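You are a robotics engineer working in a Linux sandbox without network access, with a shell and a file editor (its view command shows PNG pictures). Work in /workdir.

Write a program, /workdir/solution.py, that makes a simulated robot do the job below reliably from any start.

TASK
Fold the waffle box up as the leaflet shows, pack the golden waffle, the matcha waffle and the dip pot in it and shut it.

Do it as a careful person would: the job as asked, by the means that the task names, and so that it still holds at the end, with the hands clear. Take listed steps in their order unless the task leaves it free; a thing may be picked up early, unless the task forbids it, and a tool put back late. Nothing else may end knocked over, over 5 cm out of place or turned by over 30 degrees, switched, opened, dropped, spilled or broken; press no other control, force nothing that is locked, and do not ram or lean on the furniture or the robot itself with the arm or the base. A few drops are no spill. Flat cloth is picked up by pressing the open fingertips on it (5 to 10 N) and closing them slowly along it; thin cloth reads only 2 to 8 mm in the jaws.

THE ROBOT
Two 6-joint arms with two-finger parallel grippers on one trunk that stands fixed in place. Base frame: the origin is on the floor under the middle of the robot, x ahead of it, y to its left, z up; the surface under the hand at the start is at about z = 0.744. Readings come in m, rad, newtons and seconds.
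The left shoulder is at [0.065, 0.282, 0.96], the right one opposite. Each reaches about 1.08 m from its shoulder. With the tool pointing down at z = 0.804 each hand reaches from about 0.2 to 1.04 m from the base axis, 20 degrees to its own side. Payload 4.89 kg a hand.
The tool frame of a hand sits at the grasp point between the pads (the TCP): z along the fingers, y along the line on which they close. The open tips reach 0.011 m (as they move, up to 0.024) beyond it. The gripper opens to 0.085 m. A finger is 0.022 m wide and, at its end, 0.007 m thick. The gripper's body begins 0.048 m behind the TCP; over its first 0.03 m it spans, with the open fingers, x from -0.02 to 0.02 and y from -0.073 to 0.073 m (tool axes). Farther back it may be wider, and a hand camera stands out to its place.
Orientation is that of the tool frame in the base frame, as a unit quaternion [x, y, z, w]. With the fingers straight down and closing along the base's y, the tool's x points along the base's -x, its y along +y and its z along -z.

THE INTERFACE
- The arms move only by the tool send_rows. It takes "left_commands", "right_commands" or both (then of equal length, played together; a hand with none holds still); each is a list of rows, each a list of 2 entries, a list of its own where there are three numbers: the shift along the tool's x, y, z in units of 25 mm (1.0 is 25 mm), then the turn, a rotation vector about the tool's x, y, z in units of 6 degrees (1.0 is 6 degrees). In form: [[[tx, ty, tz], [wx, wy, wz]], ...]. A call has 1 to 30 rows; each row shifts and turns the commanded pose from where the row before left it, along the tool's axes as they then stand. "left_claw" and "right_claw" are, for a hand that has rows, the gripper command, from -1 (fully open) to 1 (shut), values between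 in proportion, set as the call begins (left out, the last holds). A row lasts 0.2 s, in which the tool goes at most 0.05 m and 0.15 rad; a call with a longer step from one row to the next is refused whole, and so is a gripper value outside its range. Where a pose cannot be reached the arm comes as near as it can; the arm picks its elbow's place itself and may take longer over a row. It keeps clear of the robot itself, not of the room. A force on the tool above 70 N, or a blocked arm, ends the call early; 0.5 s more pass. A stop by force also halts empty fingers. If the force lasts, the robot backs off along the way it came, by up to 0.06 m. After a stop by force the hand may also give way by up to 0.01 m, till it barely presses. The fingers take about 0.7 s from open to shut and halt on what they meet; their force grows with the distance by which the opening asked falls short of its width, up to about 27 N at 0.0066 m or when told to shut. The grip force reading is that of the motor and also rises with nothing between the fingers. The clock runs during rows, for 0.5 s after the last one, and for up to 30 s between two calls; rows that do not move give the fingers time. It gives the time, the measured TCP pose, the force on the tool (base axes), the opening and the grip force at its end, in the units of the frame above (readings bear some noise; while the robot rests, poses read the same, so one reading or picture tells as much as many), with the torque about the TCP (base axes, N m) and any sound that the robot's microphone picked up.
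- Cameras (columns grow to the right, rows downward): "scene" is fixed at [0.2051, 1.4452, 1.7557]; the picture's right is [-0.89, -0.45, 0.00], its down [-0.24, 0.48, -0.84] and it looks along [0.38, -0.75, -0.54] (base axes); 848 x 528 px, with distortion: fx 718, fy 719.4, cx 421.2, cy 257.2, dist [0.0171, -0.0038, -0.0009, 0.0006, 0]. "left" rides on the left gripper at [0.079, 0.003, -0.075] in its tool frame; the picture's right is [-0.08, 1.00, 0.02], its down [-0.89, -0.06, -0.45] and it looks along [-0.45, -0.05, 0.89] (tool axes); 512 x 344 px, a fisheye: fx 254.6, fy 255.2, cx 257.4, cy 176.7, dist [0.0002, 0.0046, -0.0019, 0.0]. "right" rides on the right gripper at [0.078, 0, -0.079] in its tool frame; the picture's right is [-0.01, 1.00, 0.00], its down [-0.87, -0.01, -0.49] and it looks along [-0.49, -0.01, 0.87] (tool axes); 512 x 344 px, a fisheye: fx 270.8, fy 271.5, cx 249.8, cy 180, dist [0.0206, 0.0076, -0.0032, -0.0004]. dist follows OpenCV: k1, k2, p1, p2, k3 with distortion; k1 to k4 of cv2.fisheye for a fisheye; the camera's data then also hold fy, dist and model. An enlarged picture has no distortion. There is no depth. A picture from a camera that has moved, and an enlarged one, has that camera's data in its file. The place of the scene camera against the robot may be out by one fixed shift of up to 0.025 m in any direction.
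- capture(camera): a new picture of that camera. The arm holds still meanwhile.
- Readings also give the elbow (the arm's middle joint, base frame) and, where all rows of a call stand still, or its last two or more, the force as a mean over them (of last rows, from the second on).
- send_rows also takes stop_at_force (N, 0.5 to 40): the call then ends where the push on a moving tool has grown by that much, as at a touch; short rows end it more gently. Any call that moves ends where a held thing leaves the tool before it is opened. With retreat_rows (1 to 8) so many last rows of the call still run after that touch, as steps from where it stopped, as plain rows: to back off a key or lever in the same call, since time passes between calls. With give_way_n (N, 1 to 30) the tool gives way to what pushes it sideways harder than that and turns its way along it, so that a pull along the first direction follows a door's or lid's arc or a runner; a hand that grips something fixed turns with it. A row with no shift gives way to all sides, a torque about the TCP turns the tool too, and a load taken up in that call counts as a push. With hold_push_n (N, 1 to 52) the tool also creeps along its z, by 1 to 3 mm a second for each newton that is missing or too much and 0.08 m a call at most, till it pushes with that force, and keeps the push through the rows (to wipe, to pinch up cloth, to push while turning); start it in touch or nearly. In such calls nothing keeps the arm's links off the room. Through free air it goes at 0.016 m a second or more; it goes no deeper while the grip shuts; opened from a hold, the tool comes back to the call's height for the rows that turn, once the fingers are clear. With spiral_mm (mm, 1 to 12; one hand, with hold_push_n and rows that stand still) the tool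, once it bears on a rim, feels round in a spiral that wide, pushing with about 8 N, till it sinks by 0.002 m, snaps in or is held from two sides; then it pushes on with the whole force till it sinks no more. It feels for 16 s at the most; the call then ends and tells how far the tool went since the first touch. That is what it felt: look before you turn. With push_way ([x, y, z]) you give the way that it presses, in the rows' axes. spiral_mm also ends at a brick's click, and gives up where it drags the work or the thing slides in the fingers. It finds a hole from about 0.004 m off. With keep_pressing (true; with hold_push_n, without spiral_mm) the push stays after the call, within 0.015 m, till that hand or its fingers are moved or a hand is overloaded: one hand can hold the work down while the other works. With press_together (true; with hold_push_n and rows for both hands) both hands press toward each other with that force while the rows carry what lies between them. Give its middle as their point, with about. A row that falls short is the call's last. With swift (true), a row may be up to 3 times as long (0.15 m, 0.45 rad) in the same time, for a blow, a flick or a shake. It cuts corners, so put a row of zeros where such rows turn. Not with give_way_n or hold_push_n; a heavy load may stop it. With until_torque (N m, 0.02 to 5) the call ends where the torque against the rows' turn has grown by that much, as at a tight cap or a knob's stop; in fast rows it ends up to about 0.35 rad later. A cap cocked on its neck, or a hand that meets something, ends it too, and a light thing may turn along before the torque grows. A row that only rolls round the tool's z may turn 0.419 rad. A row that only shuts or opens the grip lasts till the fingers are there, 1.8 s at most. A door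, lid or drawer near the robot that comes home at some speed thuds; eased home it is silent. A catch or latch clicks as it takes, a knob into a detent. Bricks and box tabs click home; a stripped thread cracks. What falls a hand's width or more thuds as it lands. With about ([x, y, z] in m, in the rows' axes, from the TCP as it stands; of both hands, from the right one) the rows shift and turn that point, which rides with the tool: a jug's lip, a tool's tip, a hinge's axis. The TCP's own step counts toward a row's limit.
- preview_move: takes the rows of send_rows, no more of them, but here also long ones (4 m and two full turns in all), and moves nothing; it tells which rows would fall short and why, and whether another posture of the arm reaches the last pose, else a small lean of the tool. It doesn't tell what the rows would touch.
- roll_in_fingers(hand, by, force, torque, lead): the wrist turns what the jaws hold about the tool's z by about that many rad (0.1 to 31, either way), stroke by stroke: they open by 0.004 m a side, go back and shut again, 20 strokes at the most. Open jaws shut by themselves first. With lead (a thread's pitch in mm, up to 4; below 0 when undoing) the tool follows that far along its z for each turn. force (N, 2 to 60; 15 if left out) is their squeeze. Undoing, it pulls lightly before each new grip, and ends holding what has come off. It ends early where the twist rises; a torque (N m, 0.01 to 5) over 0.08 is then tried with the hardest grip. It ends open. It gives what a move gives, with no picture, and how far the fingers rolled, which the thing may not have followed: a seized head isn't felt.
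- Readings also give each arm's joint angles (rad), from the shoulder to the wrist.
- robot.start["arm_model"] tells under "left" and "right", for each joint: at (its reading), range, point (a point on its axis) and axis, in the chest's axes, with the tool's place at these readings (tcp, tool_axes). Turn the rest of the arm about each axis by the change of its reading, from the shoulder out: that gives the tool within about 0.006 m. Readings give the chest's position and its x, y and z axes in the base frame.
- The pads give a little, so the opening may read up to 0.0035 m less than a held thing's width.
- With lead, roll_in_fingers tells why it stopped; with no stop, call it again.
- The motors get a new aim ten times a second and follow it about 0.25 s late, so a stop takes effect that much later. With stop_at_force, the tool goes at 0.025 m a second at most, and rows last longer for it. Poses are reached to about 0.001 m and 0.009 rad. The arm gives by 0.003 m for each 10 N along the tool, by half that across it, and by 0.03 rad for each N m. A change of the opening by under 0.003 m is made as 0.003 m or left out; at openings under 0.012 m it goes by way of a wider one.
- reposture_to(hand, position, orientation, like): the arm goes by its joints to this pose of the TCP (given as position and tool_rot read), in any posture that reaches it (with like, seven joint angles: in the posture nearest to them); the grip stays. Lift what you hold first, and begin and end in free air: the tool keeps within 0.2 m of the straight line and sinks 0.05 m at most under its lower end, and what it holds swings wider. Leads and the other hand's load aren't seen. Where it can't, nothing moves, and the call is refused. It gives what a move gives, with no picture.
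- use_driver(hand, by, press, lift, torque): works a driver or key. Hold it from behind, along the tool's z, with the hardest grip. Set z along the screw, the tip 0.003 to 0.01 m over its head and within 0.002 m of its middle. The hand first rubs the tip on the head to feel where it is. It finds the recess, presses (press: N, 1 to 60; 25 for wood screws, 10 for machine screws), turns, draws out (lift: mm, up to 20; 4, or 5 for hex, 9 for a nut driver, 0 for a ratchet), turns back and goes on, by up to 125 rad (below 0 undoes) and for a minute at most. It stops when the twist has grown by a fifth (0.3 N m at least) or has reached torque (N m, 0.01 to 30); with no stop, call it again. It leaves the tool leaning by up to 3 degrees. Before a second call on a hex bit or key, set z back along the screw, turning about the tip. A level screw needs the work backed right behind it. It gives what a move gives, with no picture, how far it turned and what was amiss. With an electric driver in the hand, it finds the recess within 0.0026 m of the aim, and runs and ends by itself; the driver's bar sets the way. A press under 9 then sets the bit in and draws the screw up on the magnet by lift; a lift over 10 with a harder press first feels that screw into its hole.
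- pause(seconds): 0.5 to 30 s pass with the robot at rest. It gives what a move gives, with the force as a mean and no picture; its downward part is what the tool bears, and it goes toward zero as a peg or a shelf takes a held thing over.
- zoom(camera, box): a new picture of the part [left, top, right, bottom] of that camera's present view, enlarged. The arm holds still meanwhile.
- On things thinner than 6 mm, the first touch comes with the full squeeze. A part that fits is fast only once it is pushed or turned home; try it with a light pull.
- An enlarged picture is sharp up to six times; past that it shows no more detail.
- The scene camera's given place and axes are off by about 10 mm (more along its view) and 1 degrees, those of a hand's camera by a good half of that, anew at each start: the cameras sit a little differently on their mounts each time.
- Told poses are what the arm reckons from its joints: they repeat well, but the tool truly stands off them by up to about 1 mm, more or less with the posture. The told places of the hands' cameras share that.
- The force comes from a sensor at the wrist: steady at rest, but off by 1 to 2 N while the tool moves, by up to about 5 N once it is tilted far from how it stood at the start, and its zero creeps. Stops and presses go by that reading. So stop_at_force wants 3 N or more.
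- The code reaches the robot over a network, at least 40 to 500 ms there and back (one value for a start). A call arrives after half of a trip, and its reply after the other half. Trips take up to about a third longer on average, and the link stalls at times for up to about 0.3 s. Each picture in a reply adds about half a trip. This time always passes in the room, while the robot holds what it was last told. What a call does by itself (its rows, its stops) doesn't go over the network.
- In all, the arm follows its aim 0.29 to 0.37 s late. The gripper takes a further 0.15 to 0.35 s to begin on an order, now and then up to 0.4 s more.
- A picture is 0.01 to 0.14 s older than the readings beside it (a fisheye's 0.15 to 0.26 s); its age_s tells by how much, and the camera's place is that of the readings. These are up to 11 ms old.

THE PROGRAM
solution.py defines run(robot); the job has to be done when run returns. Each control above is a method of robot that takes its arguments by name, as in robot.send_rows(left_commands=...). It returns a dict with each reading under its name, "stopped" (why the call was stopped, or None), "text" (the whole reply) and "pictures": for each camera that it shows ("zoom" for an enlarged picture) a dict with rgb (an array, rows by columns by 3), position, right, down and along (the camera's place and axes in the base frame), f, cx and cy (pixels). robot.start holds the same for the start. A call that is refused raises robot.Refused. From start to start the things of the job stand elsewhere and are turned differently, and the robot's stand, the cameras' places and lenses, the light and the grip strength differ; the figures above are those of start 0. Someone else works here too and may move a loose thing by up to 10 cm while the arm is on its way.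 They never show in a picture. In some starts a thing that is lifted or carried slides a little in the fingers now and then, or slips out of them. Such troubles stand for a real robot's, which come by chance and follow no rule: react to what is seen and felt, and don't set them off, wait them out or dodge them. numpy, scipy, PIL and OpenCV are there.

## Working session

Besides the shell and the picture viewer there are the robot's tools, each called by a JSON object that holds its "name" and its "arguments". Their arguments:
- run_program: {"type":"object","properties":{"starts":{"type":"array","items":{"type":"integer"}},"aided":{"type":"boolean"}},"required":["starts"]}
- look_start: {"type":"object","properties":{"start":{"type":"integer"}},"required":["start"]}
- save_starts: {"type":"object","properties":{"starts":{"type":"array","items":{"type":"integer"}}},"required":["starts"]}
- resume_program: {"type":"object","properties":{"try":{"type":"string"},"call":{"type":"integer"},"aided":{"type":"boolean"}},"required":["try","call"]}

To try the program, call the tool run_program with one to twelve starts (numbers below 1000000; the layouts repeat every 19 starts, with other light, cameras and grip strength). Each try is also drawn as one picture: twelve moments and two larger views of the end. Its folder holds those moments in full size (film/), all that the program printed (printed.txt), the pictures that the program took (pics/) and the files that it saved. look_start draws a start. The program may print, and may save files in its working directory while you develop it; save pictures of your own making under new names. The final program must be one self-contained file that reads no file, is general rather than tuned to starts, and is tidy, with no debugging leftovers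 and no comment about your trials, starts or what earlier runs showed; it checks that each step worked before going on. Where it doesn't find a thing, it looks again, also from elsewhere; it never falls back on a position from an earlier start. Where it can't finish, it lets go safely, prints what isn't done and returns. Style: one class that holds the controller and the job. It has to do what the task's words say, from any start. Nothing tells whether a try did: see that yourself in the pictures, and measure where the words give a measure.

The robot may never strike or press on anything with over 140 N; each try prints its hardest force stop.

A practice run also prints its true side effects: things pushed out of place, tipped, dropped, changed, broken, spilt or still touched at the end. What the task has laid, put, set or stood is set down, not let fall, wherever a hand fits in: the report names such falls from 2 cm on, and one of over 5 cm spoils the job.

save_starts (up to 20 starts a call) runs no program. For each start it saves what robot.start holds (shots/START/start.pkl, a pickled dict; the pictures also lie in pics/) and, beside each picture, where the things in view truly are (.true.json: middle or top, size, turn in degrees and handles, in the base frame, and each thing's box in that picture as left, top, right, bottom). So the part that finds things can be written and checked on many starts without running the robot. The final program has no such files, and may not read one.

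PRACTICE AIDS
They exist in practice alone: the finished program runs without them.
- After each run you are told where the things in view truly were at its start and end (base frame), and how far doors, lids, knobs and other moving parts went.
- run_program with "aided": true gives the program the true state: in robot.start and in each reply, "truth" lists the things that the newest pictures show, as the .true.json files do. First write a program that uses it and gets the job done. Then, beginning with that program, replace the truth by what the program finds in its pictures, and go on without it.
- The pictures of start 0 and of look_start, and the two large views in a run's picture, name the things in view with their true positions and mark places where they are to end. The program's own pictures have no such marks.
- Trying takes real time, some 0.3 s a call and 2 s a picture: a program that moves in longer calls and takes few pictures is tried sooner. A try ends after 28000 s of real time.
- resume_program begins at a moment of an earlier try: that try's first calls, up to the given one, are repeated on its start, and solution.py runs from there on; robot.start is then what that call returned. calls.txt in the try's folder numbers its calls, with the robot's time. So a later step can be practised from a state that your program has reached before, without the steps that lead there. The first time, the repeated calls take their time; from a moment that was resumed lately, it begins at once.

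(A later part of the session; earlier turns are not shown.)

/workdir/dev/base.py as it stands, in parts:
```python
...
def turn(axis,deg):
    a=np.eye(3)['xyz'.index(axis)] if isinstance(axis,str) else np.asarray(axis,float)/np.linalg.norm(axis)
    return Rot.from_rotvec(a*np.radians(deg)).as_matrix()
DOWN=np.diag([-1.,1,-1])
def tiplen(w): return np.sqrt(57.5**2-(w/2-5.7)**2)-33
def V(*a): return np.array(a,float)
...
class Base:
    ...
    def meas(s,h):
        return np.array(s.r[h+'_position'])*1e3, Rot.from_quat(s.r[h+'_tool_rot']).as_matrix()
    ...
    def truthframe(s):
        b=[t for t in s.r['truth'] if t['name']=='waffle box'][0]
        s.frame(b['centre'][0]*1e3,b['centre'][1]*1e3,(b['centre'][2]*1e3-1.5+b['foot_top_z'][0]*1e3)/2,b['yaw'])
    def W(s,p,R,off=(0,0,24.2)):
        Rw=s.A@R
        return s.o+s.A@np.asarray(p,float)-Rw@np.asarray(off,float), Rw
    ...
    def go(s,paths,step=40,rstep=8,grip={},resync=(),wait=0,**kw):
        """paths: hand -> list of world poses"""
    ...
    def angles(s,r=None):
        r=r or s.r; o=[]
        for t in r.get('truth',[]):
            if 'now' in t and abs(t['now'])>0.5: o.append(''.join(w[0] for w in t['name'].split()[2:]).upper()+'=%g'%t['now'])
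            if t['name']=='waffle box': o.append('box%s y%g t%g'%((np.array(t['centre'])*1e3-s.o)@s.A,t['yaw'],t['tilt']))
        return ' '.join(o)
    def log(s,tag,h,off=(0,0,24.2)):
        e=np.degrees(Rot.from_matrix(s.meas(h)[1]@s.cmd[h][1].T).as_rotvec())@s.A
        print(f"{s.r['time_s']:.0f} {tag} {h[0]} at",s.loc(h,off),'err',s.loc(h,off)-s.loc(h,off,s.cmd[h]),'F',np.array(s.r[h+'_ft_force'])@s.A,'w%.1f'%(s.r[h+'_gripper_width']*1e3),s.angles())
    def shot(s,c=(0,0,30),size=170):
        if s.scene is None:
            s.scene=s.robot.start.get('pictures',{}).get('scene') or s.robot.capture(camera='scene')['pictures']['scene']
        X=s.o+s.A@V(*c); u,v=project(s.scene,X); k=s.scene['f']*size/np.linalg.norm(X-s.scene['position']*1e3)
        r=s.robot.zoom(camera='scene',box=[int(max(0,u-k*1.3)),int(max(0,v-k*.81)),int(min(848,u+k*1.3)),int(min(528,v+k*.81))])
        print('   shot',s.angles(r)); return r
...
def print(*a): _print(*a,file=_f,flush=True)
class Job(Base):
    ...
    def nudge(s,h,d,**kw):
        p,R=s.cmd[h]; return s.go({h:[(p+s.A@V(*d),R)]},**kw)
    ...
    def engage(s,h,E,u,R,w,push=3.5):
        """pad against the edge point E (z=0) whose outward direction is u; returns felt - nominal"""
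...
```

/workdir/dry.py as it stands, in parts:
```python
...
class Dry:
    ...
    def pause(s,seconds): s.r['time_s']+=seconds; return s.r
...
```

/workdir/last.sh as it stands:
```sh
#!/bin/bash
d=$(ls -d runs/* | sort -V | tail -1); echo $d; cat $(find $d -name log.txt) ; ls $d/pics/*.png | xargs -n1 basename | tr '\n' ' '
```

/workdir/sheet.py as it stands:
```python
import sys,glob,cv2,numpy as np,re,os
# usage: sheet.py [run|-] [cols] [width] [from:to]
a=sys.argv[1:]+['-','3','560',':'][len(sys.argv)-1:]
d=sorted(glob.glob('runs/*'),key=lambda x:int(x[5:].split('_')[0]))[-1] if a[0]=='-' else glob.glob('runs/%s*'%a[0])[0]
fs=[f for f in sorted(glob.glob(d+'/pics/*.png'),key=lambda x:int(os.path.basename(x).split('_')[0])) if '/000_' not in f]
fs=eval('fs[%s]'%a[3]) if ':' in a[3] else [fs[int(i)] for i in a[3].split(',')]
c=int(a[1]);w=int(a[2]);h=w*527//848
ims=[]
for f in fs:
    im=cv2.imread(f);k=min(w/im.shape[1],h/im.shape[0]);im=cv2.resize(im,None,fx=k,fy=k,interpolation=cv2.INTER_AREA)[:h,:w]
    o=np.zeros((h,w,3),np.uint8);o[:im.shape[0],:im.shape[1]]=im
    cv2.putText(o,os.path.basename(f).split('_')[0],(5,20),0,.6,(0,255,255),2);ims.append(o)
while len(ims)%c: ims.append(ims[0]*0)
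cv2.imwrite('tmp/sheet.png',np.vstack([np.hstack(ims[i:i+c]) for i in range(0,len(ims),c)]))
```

View /workdir/tmp/sheet.png

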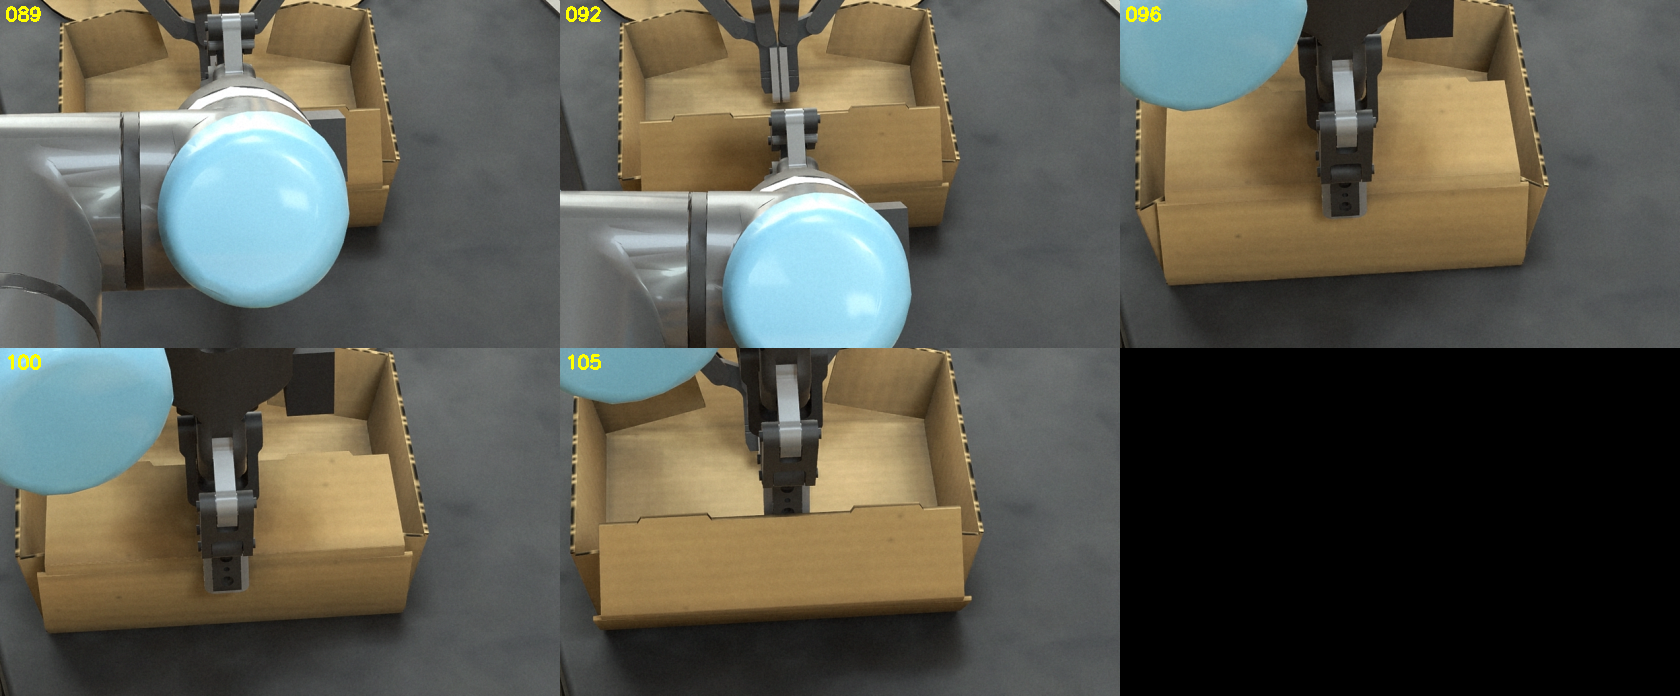

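View /workdir/runs/015_start9/film.png

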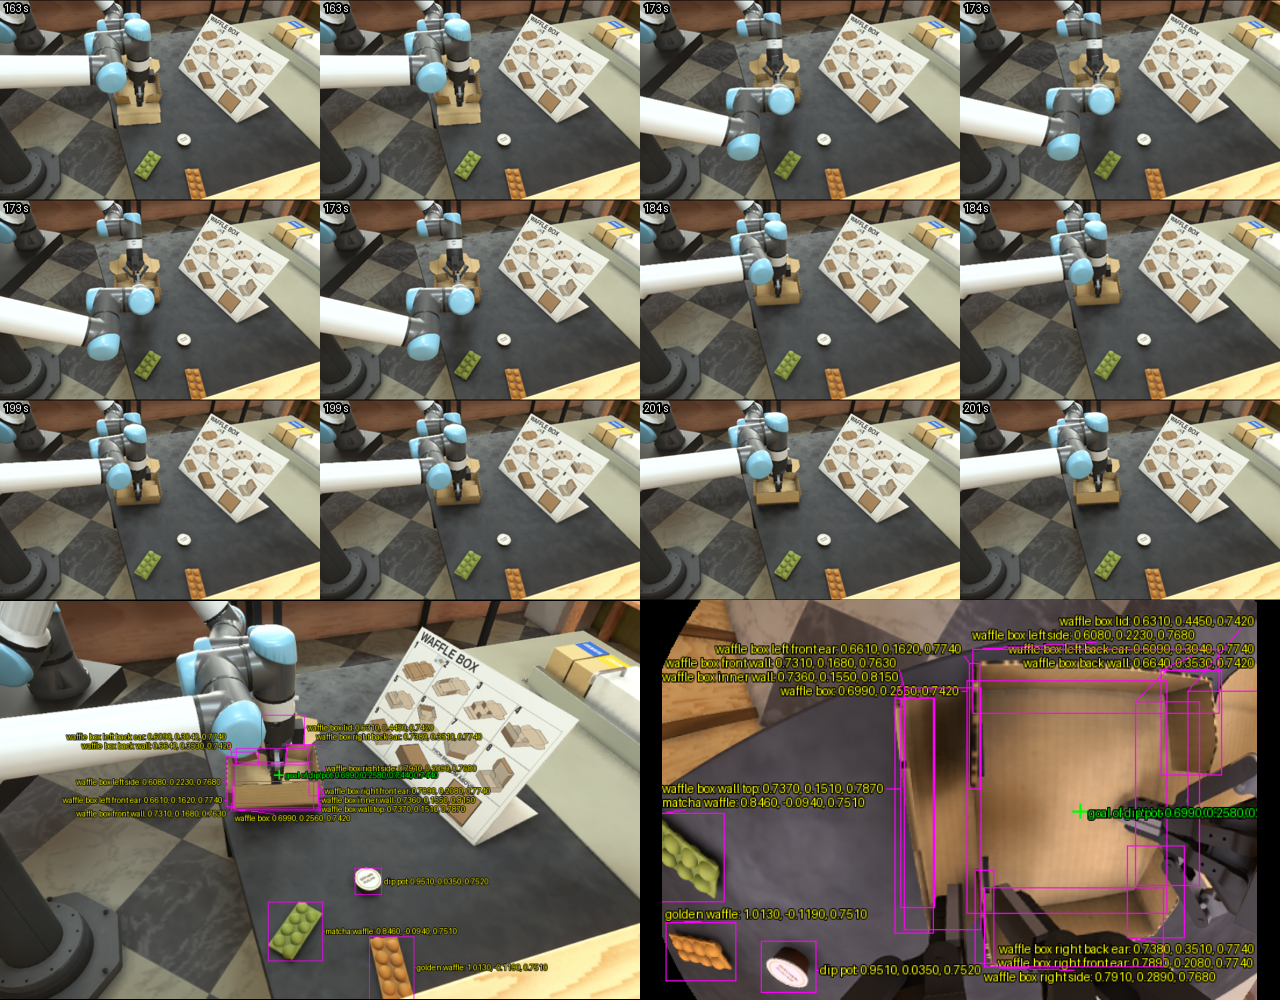

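```bash
cd /workdir
cat > dev/e2.py <<'E'
L,R='left','right'
RF=turn('z',-90)@DOWN; RFR=turn('z',90)@DOWN
d=lambda x:V(0,-np.cos(np.radians(x)),np.sin(np.radians(x)))
def chain(a,th,r,b=None):
    b=th/2 if b is None else b
    return V(0,-76.5,1.5)+53.1*d(a)+6.7*d(a+b)+r*d(a+th)+1.5*d(a+th-90)
def front(s,h):
    def A(p,tilt,w=45): return s.W(p,turn('x',tilt)@DOWN,(0,-w/2,tiplen(w)))
    def B(a,th,tilt,r=32,w=45): return s.W(chain(a,th,r)+d(a+th-90)*3.5*abs(np.cos(np.radians(a+th-90+tilt))),turn('x',tilt)@DOWN,(0,w/2+3.5,tiplen(w)))
    off=(0,-22.5,tiplen(45))
    e=s.engage(h,V(0,-187.7,0),V(0,-1,0),turn('x',6)@DOWN,45); print(e)
    s.go({h:[A(V(0,y,z)+e,t) for y,z,t in [(-184,6,14),(-183,12,24),(-181,19,36),(-178,25,48),(-172,29,55),(-160,32,55)]]+[A(chain(a,t,33),55) for a,t in [(25,28),(45,28),(60,30),(72,30)]]},wait=1); s.log('c2',h,off)
    if 'FW' not in s.angles(): return
    s.go({h:[A((0,-130,55),55),A((0,-165,45),55),A((0,-215,55),55),B(20,15,50)]},wait=1); s.log('rel',h,off)
    s.go({h:[B(33,15,50),B(50,18,42),B(65,25,34),B(74,40,26)]},wait=1); s.log('b1',h,off)
    s.go({h:[B(78,55,18),B(82,75,10)]},wait=1); s.log('b2',h,off)
    s.go({h:[B(84,88,5),B(85,100,0)]},wait=1); s.log('b3',h,off)
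    s.go({h:[B(86,112,0),B(87,125,0)]},wait=1); s.log('b4',h,off)
    s.shot((0,-70,40),110)
    for z,w in ((33,32),(25,21),(20,12)):
        s.go({h:[A((0,-78.5,z),0,w)]},grip={h:w},wait=4); s.log('p%d'%w,h,(0,-w/2,tiplen(w)))
    s.shot((0,-70,40),110)
    s.go({h:[A((0,-78,20),0,9.7)]},grip={h:0},wait=4); s.log('pinch',h)
    s.go({h:[A((0,-78,20),0,9.7)]},grip={h:s.r[h+'_gripper_width']*1e3+20},wait=4); s.log('open',h)
    s.nudge(h,(0,0,90)); s.log('up',h)
    s.shot((0,-70,40),110)
def run(robot):
    s=Job(robot); s.truthframe()
    s.cmd[R]=s.W((0,-160,100),DOWN); s.cmd[R]=(s.meas(R)[0],s.cmd[R][1])
    front(s,R)
E
cat dev/base.py dev/e2.py > solution.py
```

```text
(no output)
```

{"name": "resume_program", "arguments": {"try": "011_start9", "call": 60, "aided": true}}

```text
start 9: the program ran to its end; ended at 194 s after 19 calls; force stops 0; side effects: waffle box is still touched; picture: runs/016_start9/film.png
truly, at the start (base frame, m): waffle box middle [0.703, 0.255, 0.742], turned 20.0 degrees; golden waffle middle [1.013, -0.119, 0.751], turned -70.0 degrees; waffle box inside top [0.703, 0.257, 0.744], turned 20.0 degrees; matcha waffle middle [0.846, -0.094, 0.751], turned 73.0 degrees; dip pot middle [0.951, 0.035, 0.752], turned 44.0 degrees; waffle box left lid wing middle [0.532, 0.41, 0.742], turned to 0.0 degrees (shut 90.0, open 0.0); waffle box left back ear middle [0.557, 0.311, 0.742], turned to 0.0 degrees (shut 90.0, open 0.0); waffle box lid middle [0.634, 0.444, 0.742], turned to 0.0 degrees (shut 90.0, open 0.0); waffle box back wall middle [0.667, 0.352, 0.742], turned to -0.0 degrees (shut 90.0, open 0.0); waffle box left side middle [0.592, 0.215, 0.742], turned to -0.0 degrees (shut 90.0, open 0.0);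 waffle box lid flap middle [0.601, 0.532, 0.742], turned to 0.0 degrees (shut 90.0, open 0.0); waffle box right lid wing middle [0.733, 0.484, 0.742], turned to 0.0 degrees (shut 90.0, open 0.0); waffle box right back ear middle [0.778, 0.392, 0.742], turned to 0.0 degrees (shut 90.0, open 0.0); waffle box right side middle [0.814, 0.296, 0.742], turned to -0.0 degrees (shut 90.0, open 0.0); waffle box left front ear middle [0.628, 0.118, 0.742], turned to -0.0 degrees (shut 90.0, open 0.0); waffle box front wall middle [0.739, 0.158, 0.742], turned to -0.0 degrees (shut 90.0, open 0.0)
truly, at the end (base frame, m): waffle box middle [0.703, 0.255, 0.742], turned 20.0 degrees; golden waffle middle [1.013, -0.119, 0.751], turned -70.0 degrees; waffle box inside top [0.702, 0.257, 0.744], turned 20.0 degrees; matcha waffle middle [0.846, -0.094, 0.751], turned 73.0 degrees; dip pot middle [0.951, 0.035, 0.752], turned 44.0 degrees; waffle box back wall middle [0.667, 0.352, 0.742], turned to 0.0 degrees (shut 90.0, open 0.0); waffle box inner wall middle [0.74, 0.155, 0.816], turned to 34.7 degrees (shut 90.0, open 0.0); waffle box left back ear middle [0.613, 0.302, 0.774], turned to 85.6 degrees (shut 90.0, open 0.0); waffle box right back ear middle [0.74, 0.349, 0.774], turned to 85.2 degrees (shut 90.0, open 0.0); waffle box wall top middle [0.741, 0.151, 0.787], turned to 15.3 degrees (shut 90.0, open 0.0); waffle box left side middle [0.612, 0.222, 0.768], turned to 79.3 degrees (shut 90.0, open 0.0); waffle box right side middle [0.793, 0.288, 0.768], turned to 79.3 degrees (shut 90.0, open 0.0); waffle box front wall middle [0.735, 0.168, 0.763], turned to 51.6 degrees (shut 90.0, open 0.0); waffle box left front ear middle [0.665, 0.161, 0.774], turned to 85.7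 degrees (shut 90.0, open 0.0); waffle box right front ear middle [0.792, 0.208, 0.774], turned to 85.6 degrees (shut 90.0, open 0.0); waffle box lid middle [0.633, 0.444, 0.742], turned to -0.0 degrees (shut 90.0, open 0.0)
truly, parts that move: waffle box left lid wing turns from 90 (shut) to 0 (open) degrees: 0 at the start, 0 to 0 on the way, 0 at the end; waffle box left back ear turns from 90 (shut) to 0 (open) degrees: 0 at the start, 0 to 85.6 on the way, 85.6 at the end; waffle box lid turns from 90 (shut) to 0 (open) degrees: 0 at the start, -0.1 to 0 on the way, -0 at the end; waffle box back wall turns from 90 (shut) to 0 (open) degrees: -0 at the start, -0 to 0.1 on the way, 0 at the end; waffle box left side turns from 90 (shut) to 0 (open) degrees: -0 at the start, -0 to 79.3 on the way, 79.3 at the end; waffle box lid flap turns from 90 (shut) to 0 (open) degrees: 0 at the start, 0 to 0 on the way, 0 at the end; waffle box right lid wing turns from 90 (shut) to 0 (open) degrees: 0 at the start, 0 to 0 on the way, 0 at the end; waffle box right back ear turns from 90 (shut) to 0 (open) degrees: 0 at the start, 0 to 85.2 on the way, 85.2 at the end
```

```bash
cd /workdir && ./last.sh | sed 's/[LR]BE=[0-9.]* *//g' && python3 sheet.py - 3 560 2:
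```

```text
runs/016_start9
166 table r at [  -0.3 -194.2   -0.8] err [-0.3 -0.5  1.7] F [0.1 0.3 3.9] w44.8 box[0.  0.  1.2] y20 t0 LS=78.4 RS=79.1 LFE=85.7 RFE=85.5
168 edge r at [   0.6 -187.2   -1.1] err [ 0.6 -3.   0.7] F [-1.2 -5.3  3. ] w45.6 box[0.  0.  1.2] y20 t0 LS=78.4 RS=79.1 LFE=85.7 RFE=85.5
[-0.   0.5 -1.5]
172 c2 r at [ -0.  -88.9  91.6] err [-0.  -1.   0.3] F [-4.2 -2.4  2.5] w44.8 box[0.3 0.9 1.2] y20 t0 IW=30.2 WT=16.1 FW=63.4 LS=78.4 RS=79.1 LFE=85.7 RFE=85.5
174 rel r at [   0.5 -194.     1.2] err [ 0.5 -1.4  1.3] F [-1.9 -3.6  6.6] w45.1 box[0.3 0.9 1.2] y20 t0 IW=14.1 WT=5.5 FW=28.3 LS=78.4 RS=79.1 LFE=85.7 RFE=85.5
176 b1 r at [   0.2 -124.9   68.6] err [ 0.2 -0.3 -0.1] F [-0.2 -1.3  1.6] w44.8 box[0.3 0.9 1.2] y20 t0 IW=21.6 WT=10.8 FW=76.7 LFE=86.1 RFE=86.3 LS=78.4 RS=79
178 b2 r at [   0.6 -100.    68.4] err [ 0.6 -0.2  2.3] F [-1.7 -1.6  5. ] w45.1 box[0.3 0.9 1.2] y20 t0 IW=29.9 WT=16.9 FW=92.7 LFE=102.7 RFE=103.5 LS=78.2 RS=78.9
179 b3 r at [  0.6 -91.3  63.6] err [0.6 1.5 5.5] F [1.1 0.6 9.6] w45.6 box[0.3 0.9 1.2] y20 t0 WT=35.2 IW=39.8 FW=92.8 LFE=103.4 RFE=103.9 LS=78.4 RS=78.8
181 b4 r at [  0.6 -89.7  48.9] err [0.6 3.3 5.1] F [0.6 4.9 9.7] w47.2 box[0.3 0.9 1.2] y20 t0 IW=70 WT=25.3 FW=82.9 LFE=87.8 RFE=87.8 LS=78.8 RS=78.9
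   shot box[0.3 0.9 1.2] y20 t0 IW=67.7 WT=27.7 FW=81.1 LFE=87.4 RFE=87.4 LS=78.9 RS=78.9
184 p32 r at [  0.9 -80.   40.2] err [ 0.9 -1.5  7.2] F [-1.8 -5.6 12.6] w36.0 box[0.3 0.9 1.2] y20 t0 WT=23.6 IW=53.4 FW=93 LFE=105.3 RFE=105.3 LS=79 RS=79
186 p21 r at [  0.9 -78.2  36.5] err [ 0.9  0.3 11.5] F [-1.2 -0.1 20.9] w32.3 box[0.3 0.9 1.2] y20 t0 WT=27.4 IW=56.3 FW=91.8 LFE=98.8 RFE=98.8 LS=78.9 RS=78.9
   >> ['stopped in row 4 (right hand): the held thing left the tool; the commanded pose is now the measured one']
187 p12 r at [  1.  -76.7  36.5] err [0. 0. 0.] F [-1.6 -0.1  3.5] w32.3 box[0.3 0.9 1.2] y20 t0 WT=30.7 IW=56 FW=88.3 LFE=93.8 RFE=93.7 LS=79 RS=79
   shot box[0.3 0.9 1.2] y20 t0 WT=30.1 IW=56.6 FW=88.3 RFE=93.1 LFE=93.2 LS=79 RS=79
189 pinch r at [  1.6 -72.9  36.5] err [ 1.6  0.2 16.2] F [-6.6 -0.2 30.7] w32.3 box[0.3 0.9 1.2] y20 t0 WT=33 IW=56.7 FW=86.1 RFE=90.2 LFE=90.3 LS=79.3 RS=79.3
192 open r at [  2.2 -73.3  38.5] err [ 2.2 -0.2 18.2] F [ 0.3 -1.7  3.5] w54.7 box[0.3 0.9 1.2] y20 t0 WT=24.7 IW=49.1 FW=91.3 RFE=95.4 LFE=95.4 LS=79.3 RS=79.3
194 up r at [  0.8 -73.3 108.6] err [ 0.8 -0.1 -1.7] F [ 0.2 -0.2 -0.5] w52.8 box[1.3 0.6 1.2] y20 t0 IW=34.7 WT=15.3 LS=79.3 RS=79.3 FW=51.6 LFE=85.7 RFE=85.6
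   shot box[1.3 0.6 1.2] y20 t0 IW=34.7 WT=15.3 LS=79.3 RS=79.3 FW=51.6 LFE=85.7 RFE=85.6
081_zoom.png 093_scene.png 094_zoom.png 098_zoom.png 103_zoom.png 
```

View /workdir/runs/016_start9/pics/094_zoom.png

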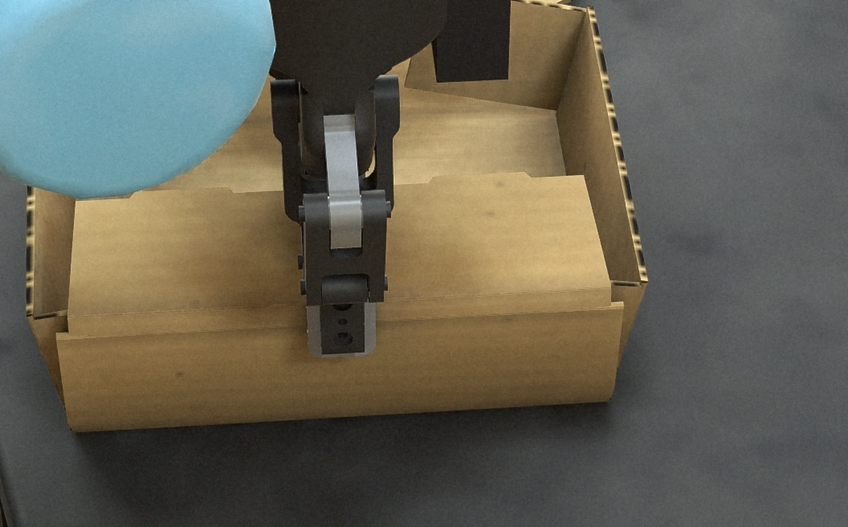

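```bash
cd /workdir
python3 - <<'E'
s=open('/workdir/dev/e2.py').read()
a=s.index("    s.go({h:[A((0,-130,55),55)"); b=s.index("def run")
s=s[:a]+"""    def C(a,th,tilt,r=33): return s.W(chain(a,th,r,th*.4)+d(a+th-90)*7*abs(np.cos(np.radians(a+th-90+tilt))),turn('x',tilt)@DOWN)
    s.go({h:[A((0,-130,55),55),A((0,-165,45),55),A((0,-205,45),55)]})
    s.go({h:[s.cmd[h]]},grip={h:0},wait=3)
    s.go({h:[C(20,15,50)]},wait=1); s.log('rel',h)
    s.go({h:[C(33,18,50),C(50,22,42),C(62,28,34),C(70,40,26)]},wait=1); s.log('b1',h)
    s.go({h:[C(75,55,18),C(80,75,15)]},wait=1); s.log('b2',h)
    s.go({h:[C(83,88,15),C(85,100,15)]},wait=1); s.log('b3',h)
    s.go({h:[C(86,112,10),C(88,125,5)]},wait=1); s.log('b4',h)
    s.shot((0,-70,40),110)
    s.go({h:[C(89,135,0,35),C(90,145,0,37)]},wait=1); s.log('b5',h)
    s.go({h:[C(90,152,0,38),C(90,160,0,39)]},wait=1); s.log('b6',h)
    s.shot((0,-70,40),110)
    s.go({h:[C(90,170,0,40)]},wait=1); s.log('b7',h)
    s.go({h:[C(90,180,0,41)]},wait=1); s.log('b8',h)
    s.shot((0,-70,40),110)
    s.robot.pause(seconds=10)
    s.go({h:[C(88,150,0),C(85,120,0),C(80,90,10),C(65,75,20),C(50,65,30),C(40,50,40)]},wait=1); s.log('back',h)
    s.shot((0,-70,40),110)
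"""+s[b:]
open('/workdir/dev/e2.py','w').write(s)
E
cat dev/base.py dev/e2.py > solution.py
```

```text
(no output)
```

{"name": "resume_program", "arguments": {"try": "011_start9", "call": 60, "aided": true}}

```text
start 9: the program ran to its end; ended at 204 s after 22 calls; force stops 1, the hardest at 72 N; side effects: waffle box is still touched; picture: runs/017_start9/film.png
truly, at the start (base frame, m): waffle box middle [0.703, 0.255, 0.742], turned 20.0 degrees; golden waffle middle [1.013, -0.119, 0.751], turned -70.0 degrees; waffle box inside top [0.703, 0.257, 0.744], turned 20.0 degrees; matcha waffle middle [0.846, -0.094, 0.751], turned 73.0 degrees; dip pot middle [0.951, 0.035, 0.752], turned 44.0 degrees; waffle box left lid wing middle [0.532, 0.41, 0.742], turned to 0.0 degrees (shut 90.0, open 0.0); waffle box left back ear middle [0.557, 0.311, 0.742], turned to 0.0 degrees (shut 90.0, open 0.0); waffle box lid middle [0.634, 0.444, 0.742], turned to 0.0 degrees (shut 90.0, open 0.0); waffle box back wall middle [0.667, 0.352, 0.742], turned to -0.0 degrees (shut 90.0, open 0.0); waffle box left side middle [0.592, 0.215, 0.742], turned to -0.0 degrees (shut 90.0, open 0.0); waffle box lid flap middle [0.601, 0.532, 0.742], turned to 0.0 degrees (shut 90.0, open 0.0); waffle box right lid wing middle [0.733, 0.484, 0.742], turned to 0.0 degrees (shut 90.0, open 0.0); waffle box right back ear middle [0.778, 0.392, 0.742], turned to 0.0 degrees (shut 90.0, open 0.0); waffle box right side middle [0.814, 0.296, 0.742], turned to -0.0 degrees (shut 90.0, open 0.0); waffle box left front ear middle [0.628, 0.118, 0.742], turned to -0.0 degrees (shut 90.0, open 0.0); waffle box front wall middle [0.739, 0.158, 0.742], turned to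 -0.0 degrees (shut 90.0, open 0.0)
truly, at the end (base frame, m): waffle box middle [0.703, 0.255, 0.742], turned 20.0 degrees; golden waffle middle [1.013, -0.119, 0.751], turned -70.0 degrees; matcha waffle middle [0.846, -0.094, 0.751], turned 73.0 degrees; dip pot middle [0.951, 0.035, 0.752], turned 44.0 degrees; waffle box inner wall middle [0.739, 0.157, 0.816], turned to 33.2 degrees (shut 90.0, open 0.0); waffle box wall top middle [0.741, 0.152, 0.788], turned to 19.0 degrees (shut 90.0, open 0.0); waffle box back wall middle [0.668, 0.352, 0.742], turned to 0.0 degrees (shut 90.0, open 0.0); waffle box left back ear middle [0.615, 0.303, 0.773], turned to 85.6 degrees (shut 90.0, open 0.0); waffle box right back ear middle [0.74, 0.349, 0.773], turned to 85.2 degrees (shut 90.0, open 0.0); waffle box front wall middle [0.735, 0.168, 0.763], turned to 52.6 degrees (shut 90.0, open 0.0); waffle box left side middle [0.614, 0.222, 0.769], turned to 81.3 degrees (shut 90.0, open 0.0); waffle box right side middle [0.793, 0.288, 0.769], turned to 81.2 degrees (shut 90.0, open 0.0); waffle box left front ear middle [0.667, 0.161, 0.773], turned to 85.7 degrees (shut 90.0, open 0.0); waffle box right front ear middle [0.792, 0.207, 0.773], turned to 85.6 degrees (shut 90.0, open 0.0); waffle box lid middle [0.634, 0.444, 0.742], turned to -0.0 degrees (shut 90.0, open 0.0); waffle box left lid wing middle [0.532, 0.41, 0.742], turned to 0.0 degrees (shut 90.0, open 0.0)
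truly, parts that move: waffle box left lid wing turns from 90 (shut) to 0 (open) degrees: 0 at the start, 0 to 0 on the way, 0 at the end; waffle box left back ear turns from 90 (shut) to 0 (open) degrees: 0 at the start, 0 to 86.2 on the way, 85.6 at the end; waffle box lid turns from 90 (shut) to 0 (open) degrees: 0 at the start, 0 to 0 on the way, -0 at the end; waffle box back wall turns from 90 (shut) to 0 (open) degrees: -0 at the start, -0 to -0 on the way, 0 at the end; waffle box left side turns from 90 (shut) to 0 (open) degrees: -0 at the start, -0 to 82.2 on the way, 81.3 at the end; waffle box lid flap turns from 90 (shut) to 0 (open) degrees: 0 at the start, 0 to 0 on the way, 0 at the end; waffle box right lid wing turns from 90 (shut) to 0 (open) degrees: 0 at the start, 0 to 0 on the way, 0 at the end; waffle box right back ear turns from 90 (shut) to 0 (open) degrees: 0 at the start, 0 to 85.2 on the way, 85.2 at the end
```

```bash
cd /workdir && ./last.sh | sed 's/[LR]BE=[0-9.]* *//g' && python3 sheet.py - 2 700 2:
```

```text
runs/017_start9
166 table r at [  -0.1 -194.1   -0.8] err [-0.1 -0.4  1.7] F [-0.9  0.1  3.5] w44.8 box[0.  0.  1.2] y20 t0 LS=78.4 RS=79.1 LFE=85.7 RFE=85.5
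168 edge r at [   0.5 -187.1   -0.8] err [ 0.5 -2.9  1. ] F [-1.4 -5.6  3.1] w45.6 box[0.  0.  1.2] y20 t0 LS=78.4 RS=79.1 LFE=85.7 RFE=85.5
[-0.   0.6 -1.5]
172 c2 r at [ -0.1 -88.5  91.3] err [-0.1 -0.6  0. ] F [-2.9 -2.2  2.9] w44.8 box[0.3 0.9 1.2] y20 t0 IW=22.4 WT=13 FW=68.7 LS=78.4 RS=79.1 LFE=85.7 RFE=85.5
177 rel r at [   0.5 -164.5   34.1] err [ 0.5 -0.2 -0.5] F [-1.9  0.1  0.9] w0.0 box[0.3 0.9 1.2] y20 t0 IW=11.1 WT=4.2 FW=31.3 LS=78.4 RS=79.1 LFE=85.7 RFE=85.5
179 b1 r at [ -0.  -89.8  91.9] err [-0.   0.1  0.6] F [-0.6 -1.4  1.5] w0.0 box[0.3 0.9 1.2] y20 t0 IW=16.6 WT=8.8 FW=75.8 LFE=85.9 RFE=86.1 LS=78.4 RS=79.1
181 b2 r at [  0.2 -55.3  78.5] err [ 0.2 -0.6  2. ] F [-0.5 -2.3  4.5] w0.0 box[0.3 0.9 1.2] y20 t0 IW=25.4 WT=16.6 FW=93.7 LFE=108.1 RFE=108.9 LS=78.2 RS=78.7
182 b3 r at [  0.3 -45.1  65. ] err [ 0.3 -1.1  4.1] F [-1.4 -3.6  8.7] w0.0 box[0.3 0.9 1.2] y20 t0 IW=29.1 WT=42.1 FW=94 LFE=109 RFE=111 LS=78.1 RS=78.7
184 b4 r at [  0.2 -45.   61.1] err [ 0.2 -2.5 15.2] F [-6.6 -7.2 26.5] w0.0 box[0.3 0.9 1.2] y20 t0 IW=45.6 WT=35.8 FW=93.9 LFE=109.2 RFE=111.8 LS=78.9 RS=78.6
   shot box[0.3 0.9 1.2] y20 t0 IW=46.2 WT=36 FW=93.9 LFE=109.4 RFE=111.8 LS=79.1 RS=78.8
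   !! reach,gap,q6 margins [  9.4  19.1 159.4]
185 b5 r at [  0.2 -45.2  58.9] err [ 0.2 -1.5 26.9] F [-10.1  -6.7  44.7] w0.0 box[0.3 0.9 1.2] y20 t0 IW=54.4 WT=32.8 FW=93.7 LFE=109.5 RFE=111.7 LS=79.8 RS=79.7
187 b6 r at [  0.4 -45.7  57.9] err [ 0.4  3.8 34.2] F [-9.3  3.3 57.7] w0.0 box[0.3 0.9 1.2] y20 t0 IW=59.8 WT=30.7 FW=93.4 LFE=109.2 RFE=111.4 LS=80.4 RS=80.5
   shot box[0.3 0.9 1.2] y20 t0 IW=60 WT=30.7 FW=93.3 LFE=109.2 RFE=111.4 LS=80.5 RS=80.6
188 b7 r at [  0.2 -46.4  56.9] err [ 0.2  8.6 37.7] F [-9.9 13.1 62. ] w0.0 box[0.3 0.9 1.2] y20 t0 IW=65.3 WT=28.1 FW=93 LFE=108.5 RFE=110.7 LS=81.1 RS=81.2
   >> ['stops so far: 1, the hardest at 72 N', 'stopped in row 2 (right hand): the force on the tool passed its limit at 72 N (the readings are from after the stop); the commanded pose is now the me']
189 b8 r at [  0.8 -47.3  57.6] err [0. 0. 0.] F [-3.  -0.5  8.8] w0.0 box[1.3 0.6 1.2] y20 t0 IW=63.3 WT=31.4 FW=91.6 LFE=106.9 RFE=98.9 LS=81.6 RS=81.4
   shot box[1.3 0.6 1.2] y20 t0 IW=62.6 WT=32.1 FW=91.5 LFE=107 RFE=98.9 LS=81.6 RS=81.4
   !! reach,gap,q6 margins [  9.1  22.1 159.6]
   >> ['stops so far: 1, the hardest at 72 N']
203 back r at [   1.  -128.2   71.2] err [ 1.  -0.8 -3.2] F [-1.3  0.6  0.4] w0.0 box[1.3 0.6 1.2] y20 t0 IW=33.2 WT=19 FW=52.6 LS=81.3 RS=81.2 LFE=85.7 RFE=85.6
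   shot box[1.3 0.6 1.2] y20 t0 IW=33.2 WT=19 FW=52.6 LS=81.3 RS=81.2 LFE=85.7 RFE=85.6
081_zoom.png 095_scene.png 096_zoom.png 099_zoom.png 102_zoom.png 106_zoom.png 
```

View /workdir/tmp/sheet.png

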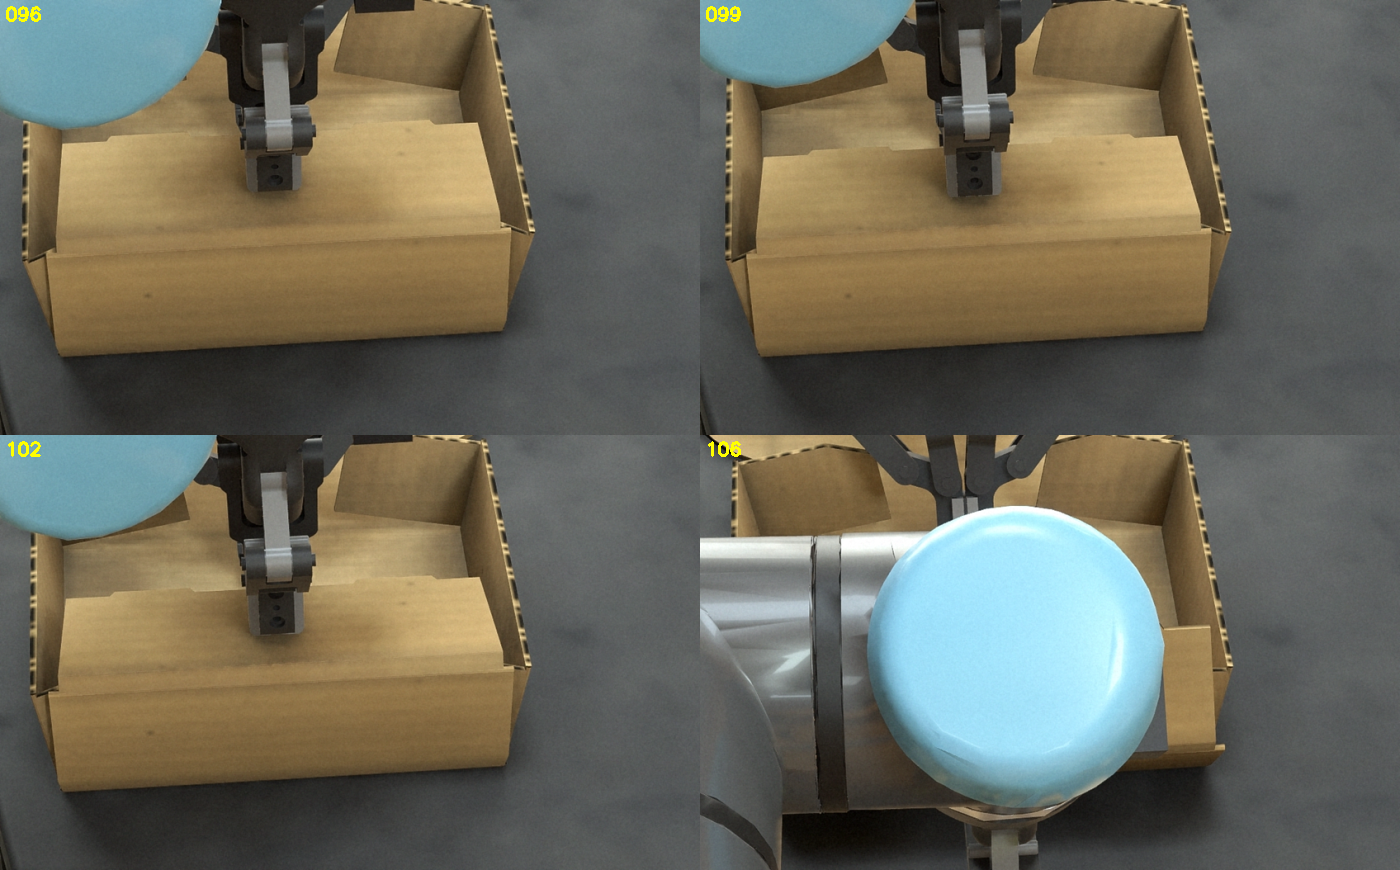

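```bash
cd /workdir
ls runs; grep -h -E "[LR]S=1[3-9]|shot" runs/00[1-6]*/log.txt runs/00[1-6]*/*/log.txt runs/00[1-6]*/printed.txt 2>/dev/null | cut -c1-170 | head -60
```

```text
002_start0
003_start5
004_start11
005_start11
006_start11
007_start11
008_start16
008_start2
008_start30
008_start6
009_start16
009_start2
009_start30
009_start6
010_start11
010_start2
011_start9
012_start9
013_start9
014_start9
015_start9
016_start9
017_start9
   shot box[3.1 0.4 1.7] y11 t0 LS=0.6
   shot box[3.1 0.4 1.7] y11 t0 LS=0.6
   shot box[3.1 0.4 1.7] y11 t0 LS=0.6
   shot box[3.1 0.4 1.7] y11 t0 LS=0.6
   shot box[3.1 0.4 1.7] y12 t0
28 a20 l at [-137.4   15.5   13.9] err [-3.2  0.5 -1.6] [ 0.1  0.4 -0.3] F [-7.4  1.2 -1.7] w61.5 box[3.1 0.4 1.7] y12 t0 LS=14.8
   shot box[3.1 0.4 1.7] y12 t0 LS=14.8
   shot box[4.1 0.1 1.7] y12 t0 LS=50.6
   shot box[ 7.1 -0.5  1.7] y11 t0 LS=81.4
95 push l at [-66.9  14.4  22.4] err [-0.9 -0.6  0.4] [ 0.   0.2 -0.3] F [-5.9 -0.5  1.5] w85.6 box[ 7.1 -0.5  1.7] y11 t0 LS=130.4
   shot box[ 1.  -0.2  1.7] y12 t0
   shot box[ 1.  -0.2  1.7] y12 t0 LS=1.3
   shot box[ 1.  -0.2  1.7] y12 t0 LS=1.3
   shot box[ 1.  -0.2  1.7] y12 t0 LS=1.3
```

```bash
cd /workdir && for f in $(find runs/007* runs/008* runs/009* runs/010* -name log.txt -o -name printed.txt); do grep -H -A2 -E "[LR]S=1[4-9]" $f | sed 's/err.*F/F/; s/box\[.*t0//; s/runs.//; s/\/[a-z\/]*.txt//' | cut -c1-150 | head -30; done
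```

```text
007_start11:140 push150 l at [-60.3  29.5  26. ] FE=-19.9
007_start11-143 rel l at [-113.3   29.    35.3] FE=-6.8
007_start11:147 push160 l at [-57.6  29.4  22. ] FE=-39.6
007_start11-150 rel l at [-113.1   29.3   35.5] FE=-23.8
007_start11:154 push170 l at [-54.4  29.3  16.2] FE=-74.1
007_start11-158 rel l at [-113.    29.3   35.5] FE=-36.2
007_start11:162 push178 l at [-54.1  29.2  15.6] FE=-77.1
007_start11-166 rel l at [-114.2   29.5   35.1] FE=-40
007_start11:170 push178 l at [-54.   29.7  16.1] FE=-77.4
007_start11-194 rel l at [-114.1   29.6   34.7] FE=-44.6
007_start11:198 push175 l at [-53.5  29.6  15.3] FE=-78.9
007_start11:   shot  LS=161.3 LBE=-78.9 LFE=-78.9
007_start11-203 rel l at [-115.9   29.1   34.1] FE=-45
007_start11:207 push185 l at [-53.2  29.5  14.5] FE=-78.9
007_start11:   shot  LS=162.1 LBE=-78.9 LFE=-78.9
007_start11-212 rel l at [-115.7   29.6   34.2] FE=-45.1
007_start11-242 30s l at [-126.6   29.7   34.2] FE=-45.1
009_start2:18 a20 l at [-139.6   15.6   16.2] F [-12.9   0.6  -0.1] w41.6  LS=17
009_start2-20 a60 l at [-117.4   15.6   45.4] F [-9.   2.   7.3] w41.2  LS=57.7
009_start2-23 a100 l at [-83.6  15.3  49.9] F [-2.5  0.2  3.2] w40.7  LS=99
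009_start30:17 a20 l at [-136.1   15.7   15.4] F [-8.2  1.5 -1.7] w41.6  LS=16.7
009_start30-20 a60 l at [-115.2   15.4   44. ] F [-7.4  0.2  4.7] w41.6  LS=55.8
009_start30-22 a100 l at [-81.2  15.2  51.5] F [-2.6 -0.4  6.8] w40.8  LS=97.4
009_start6:17 a20 l at [-138.2   14.8   15.4] F [-11.   -0.9  -2. ] w42.0  LS=16.3
009_start6-20 a60 l at [-116.6   14.8   44.3] F [-8.2  2.   4.6] w41.6  LS=56.3
009_start6-22 a100 l at [-83.2  14.6  49. ] F [-2.9  0.9  1.9] w40.7  LS=97.6
010_start2:18 a20 l at [-140.    30.3   15.6] F [-11.8   1.8  -0.8] w41.6  LS=16.5
010_start2-20 a60 l at [-118.3   30.3   45. ] F [-8.9  0.8  6.7] w41.2  LS=57
010_start2-23 a100 l at [-83.7  29.7  49.7] F [-2.2  0.7  2.6] w40.3  LS=99.1
```

```bash
cd /workdir && cat $(find runs/007* -name log.txt) | sed 's/err.*\] F /F/; s/box\[.*t0//' | cut -c1-150 | tail -42
```

```text
107 push130 l at [-67.7  29.3  33.3] F[-3.1 -1.   2.5] w0.0  LS=129.4
110 rel l at [-113.6   29.5   35.1] F[-0.3 -0.5  0.9] w0.0  LS=71.1
113 push130 l at [-67.3  29.5  33.6] F[-2.5 -0.9  2.6] w0.0  LS=129.4
137 rel l at [-113.    29.1   35.3] F[-0.1  0.   1.5] w0.0  LS=76
140 push150 l at [-60.3  29.5  26. ] F[-11.    0.9   8.6] w0.0  LS=144 LBE=-19.9 LFE=-19.9
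143 rel l at [-113.3   29.    35.3] F[-0.8 -0.3  0.9] w0.0  LS=80.9 LBE=-6.8 LFE=-6.8
147 push160 l at [-57.6  29.4  22. ] F[-13.    1.4  13.7] w0.0  LS=150.4 LBE=-39.6 LFE=-39.6
150 rel l at [-113.1   29.3   35.5] F[-0.2 -0.6  0.6] w0.0  LS=85.5 LBE=-23.7 LFE=-23.8
154 push170 l at [-54.4  29.3  16.2] F[-11.3   2.1  16.6] w0.0  LS=159.9 LBE=-74.1 LFE=-74.1
158 rel l at [-113.    29.3   35.5] F[0.1 0.1 1.3] w0.0  LS=90.1 LBE=-36.2 LFE=-36.2
162 push178 l at [-54.1  29.2  15.6] F[-13.9   2.8  26.8] w0.0  LS=160.7 LBE=-77.1 LFE=-77.1
166 rel l at [-114.2   29.5   35.1] F[-0.8 -0.3  1.7] w0.0  LS=93.1 LBE=-40 LFE=-40
170 push178 l at [-54.   29.7  16.1] F[-14.3   2.4  26.5] w0.0  LS=160.7 LBE=-77.4 LFE=-77.4
194 rel l at [-114.1   29.6   34.7] F[-0.6 -0.2  1.1] w0.0  LS=96.2 LBE=-44.6 LFE=-44.6
198 push175 l at [-53.5  29.6  15.3] F[-13.2   3.   20. ] w0.0  LS=161.3 LBE=-78.9 LFE=-78.9
   shot  LS=161.3 LBE=-78.9 LFE=-78.9
203 rel l at [-115.9   29.1   34.1] F[-0.3  0.7  0.5] w0.0  LS=96.4 LBE=-45 LFE=-45
207 push185 l at [-53.2  29.5  14.5] F[-15.7   6.   32.5] w0.0  LS=162.1 LBE=-78.9 LFE=-78.9
   shot  LS=162.1 LBE=-78.9 LFE=-78.9
212 rel l at [-115.7   29.6   34.2] F[0.6 0.3 0.5] w0.0  LS=96.7 LBE=-45.1 LFE=-45.1
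242 30s l at [-126.6   29.7   34.2] F[0.3 0.5 0.6] w0.0  LS=96.7 LBE=-45.1 LFE=-45.1
273 30s l at [-126.6   29.7   34.2] F[0.3 0.1 0.4] w0.0  LS=96.7 LBE=-45.1 LFE=-45.1
```

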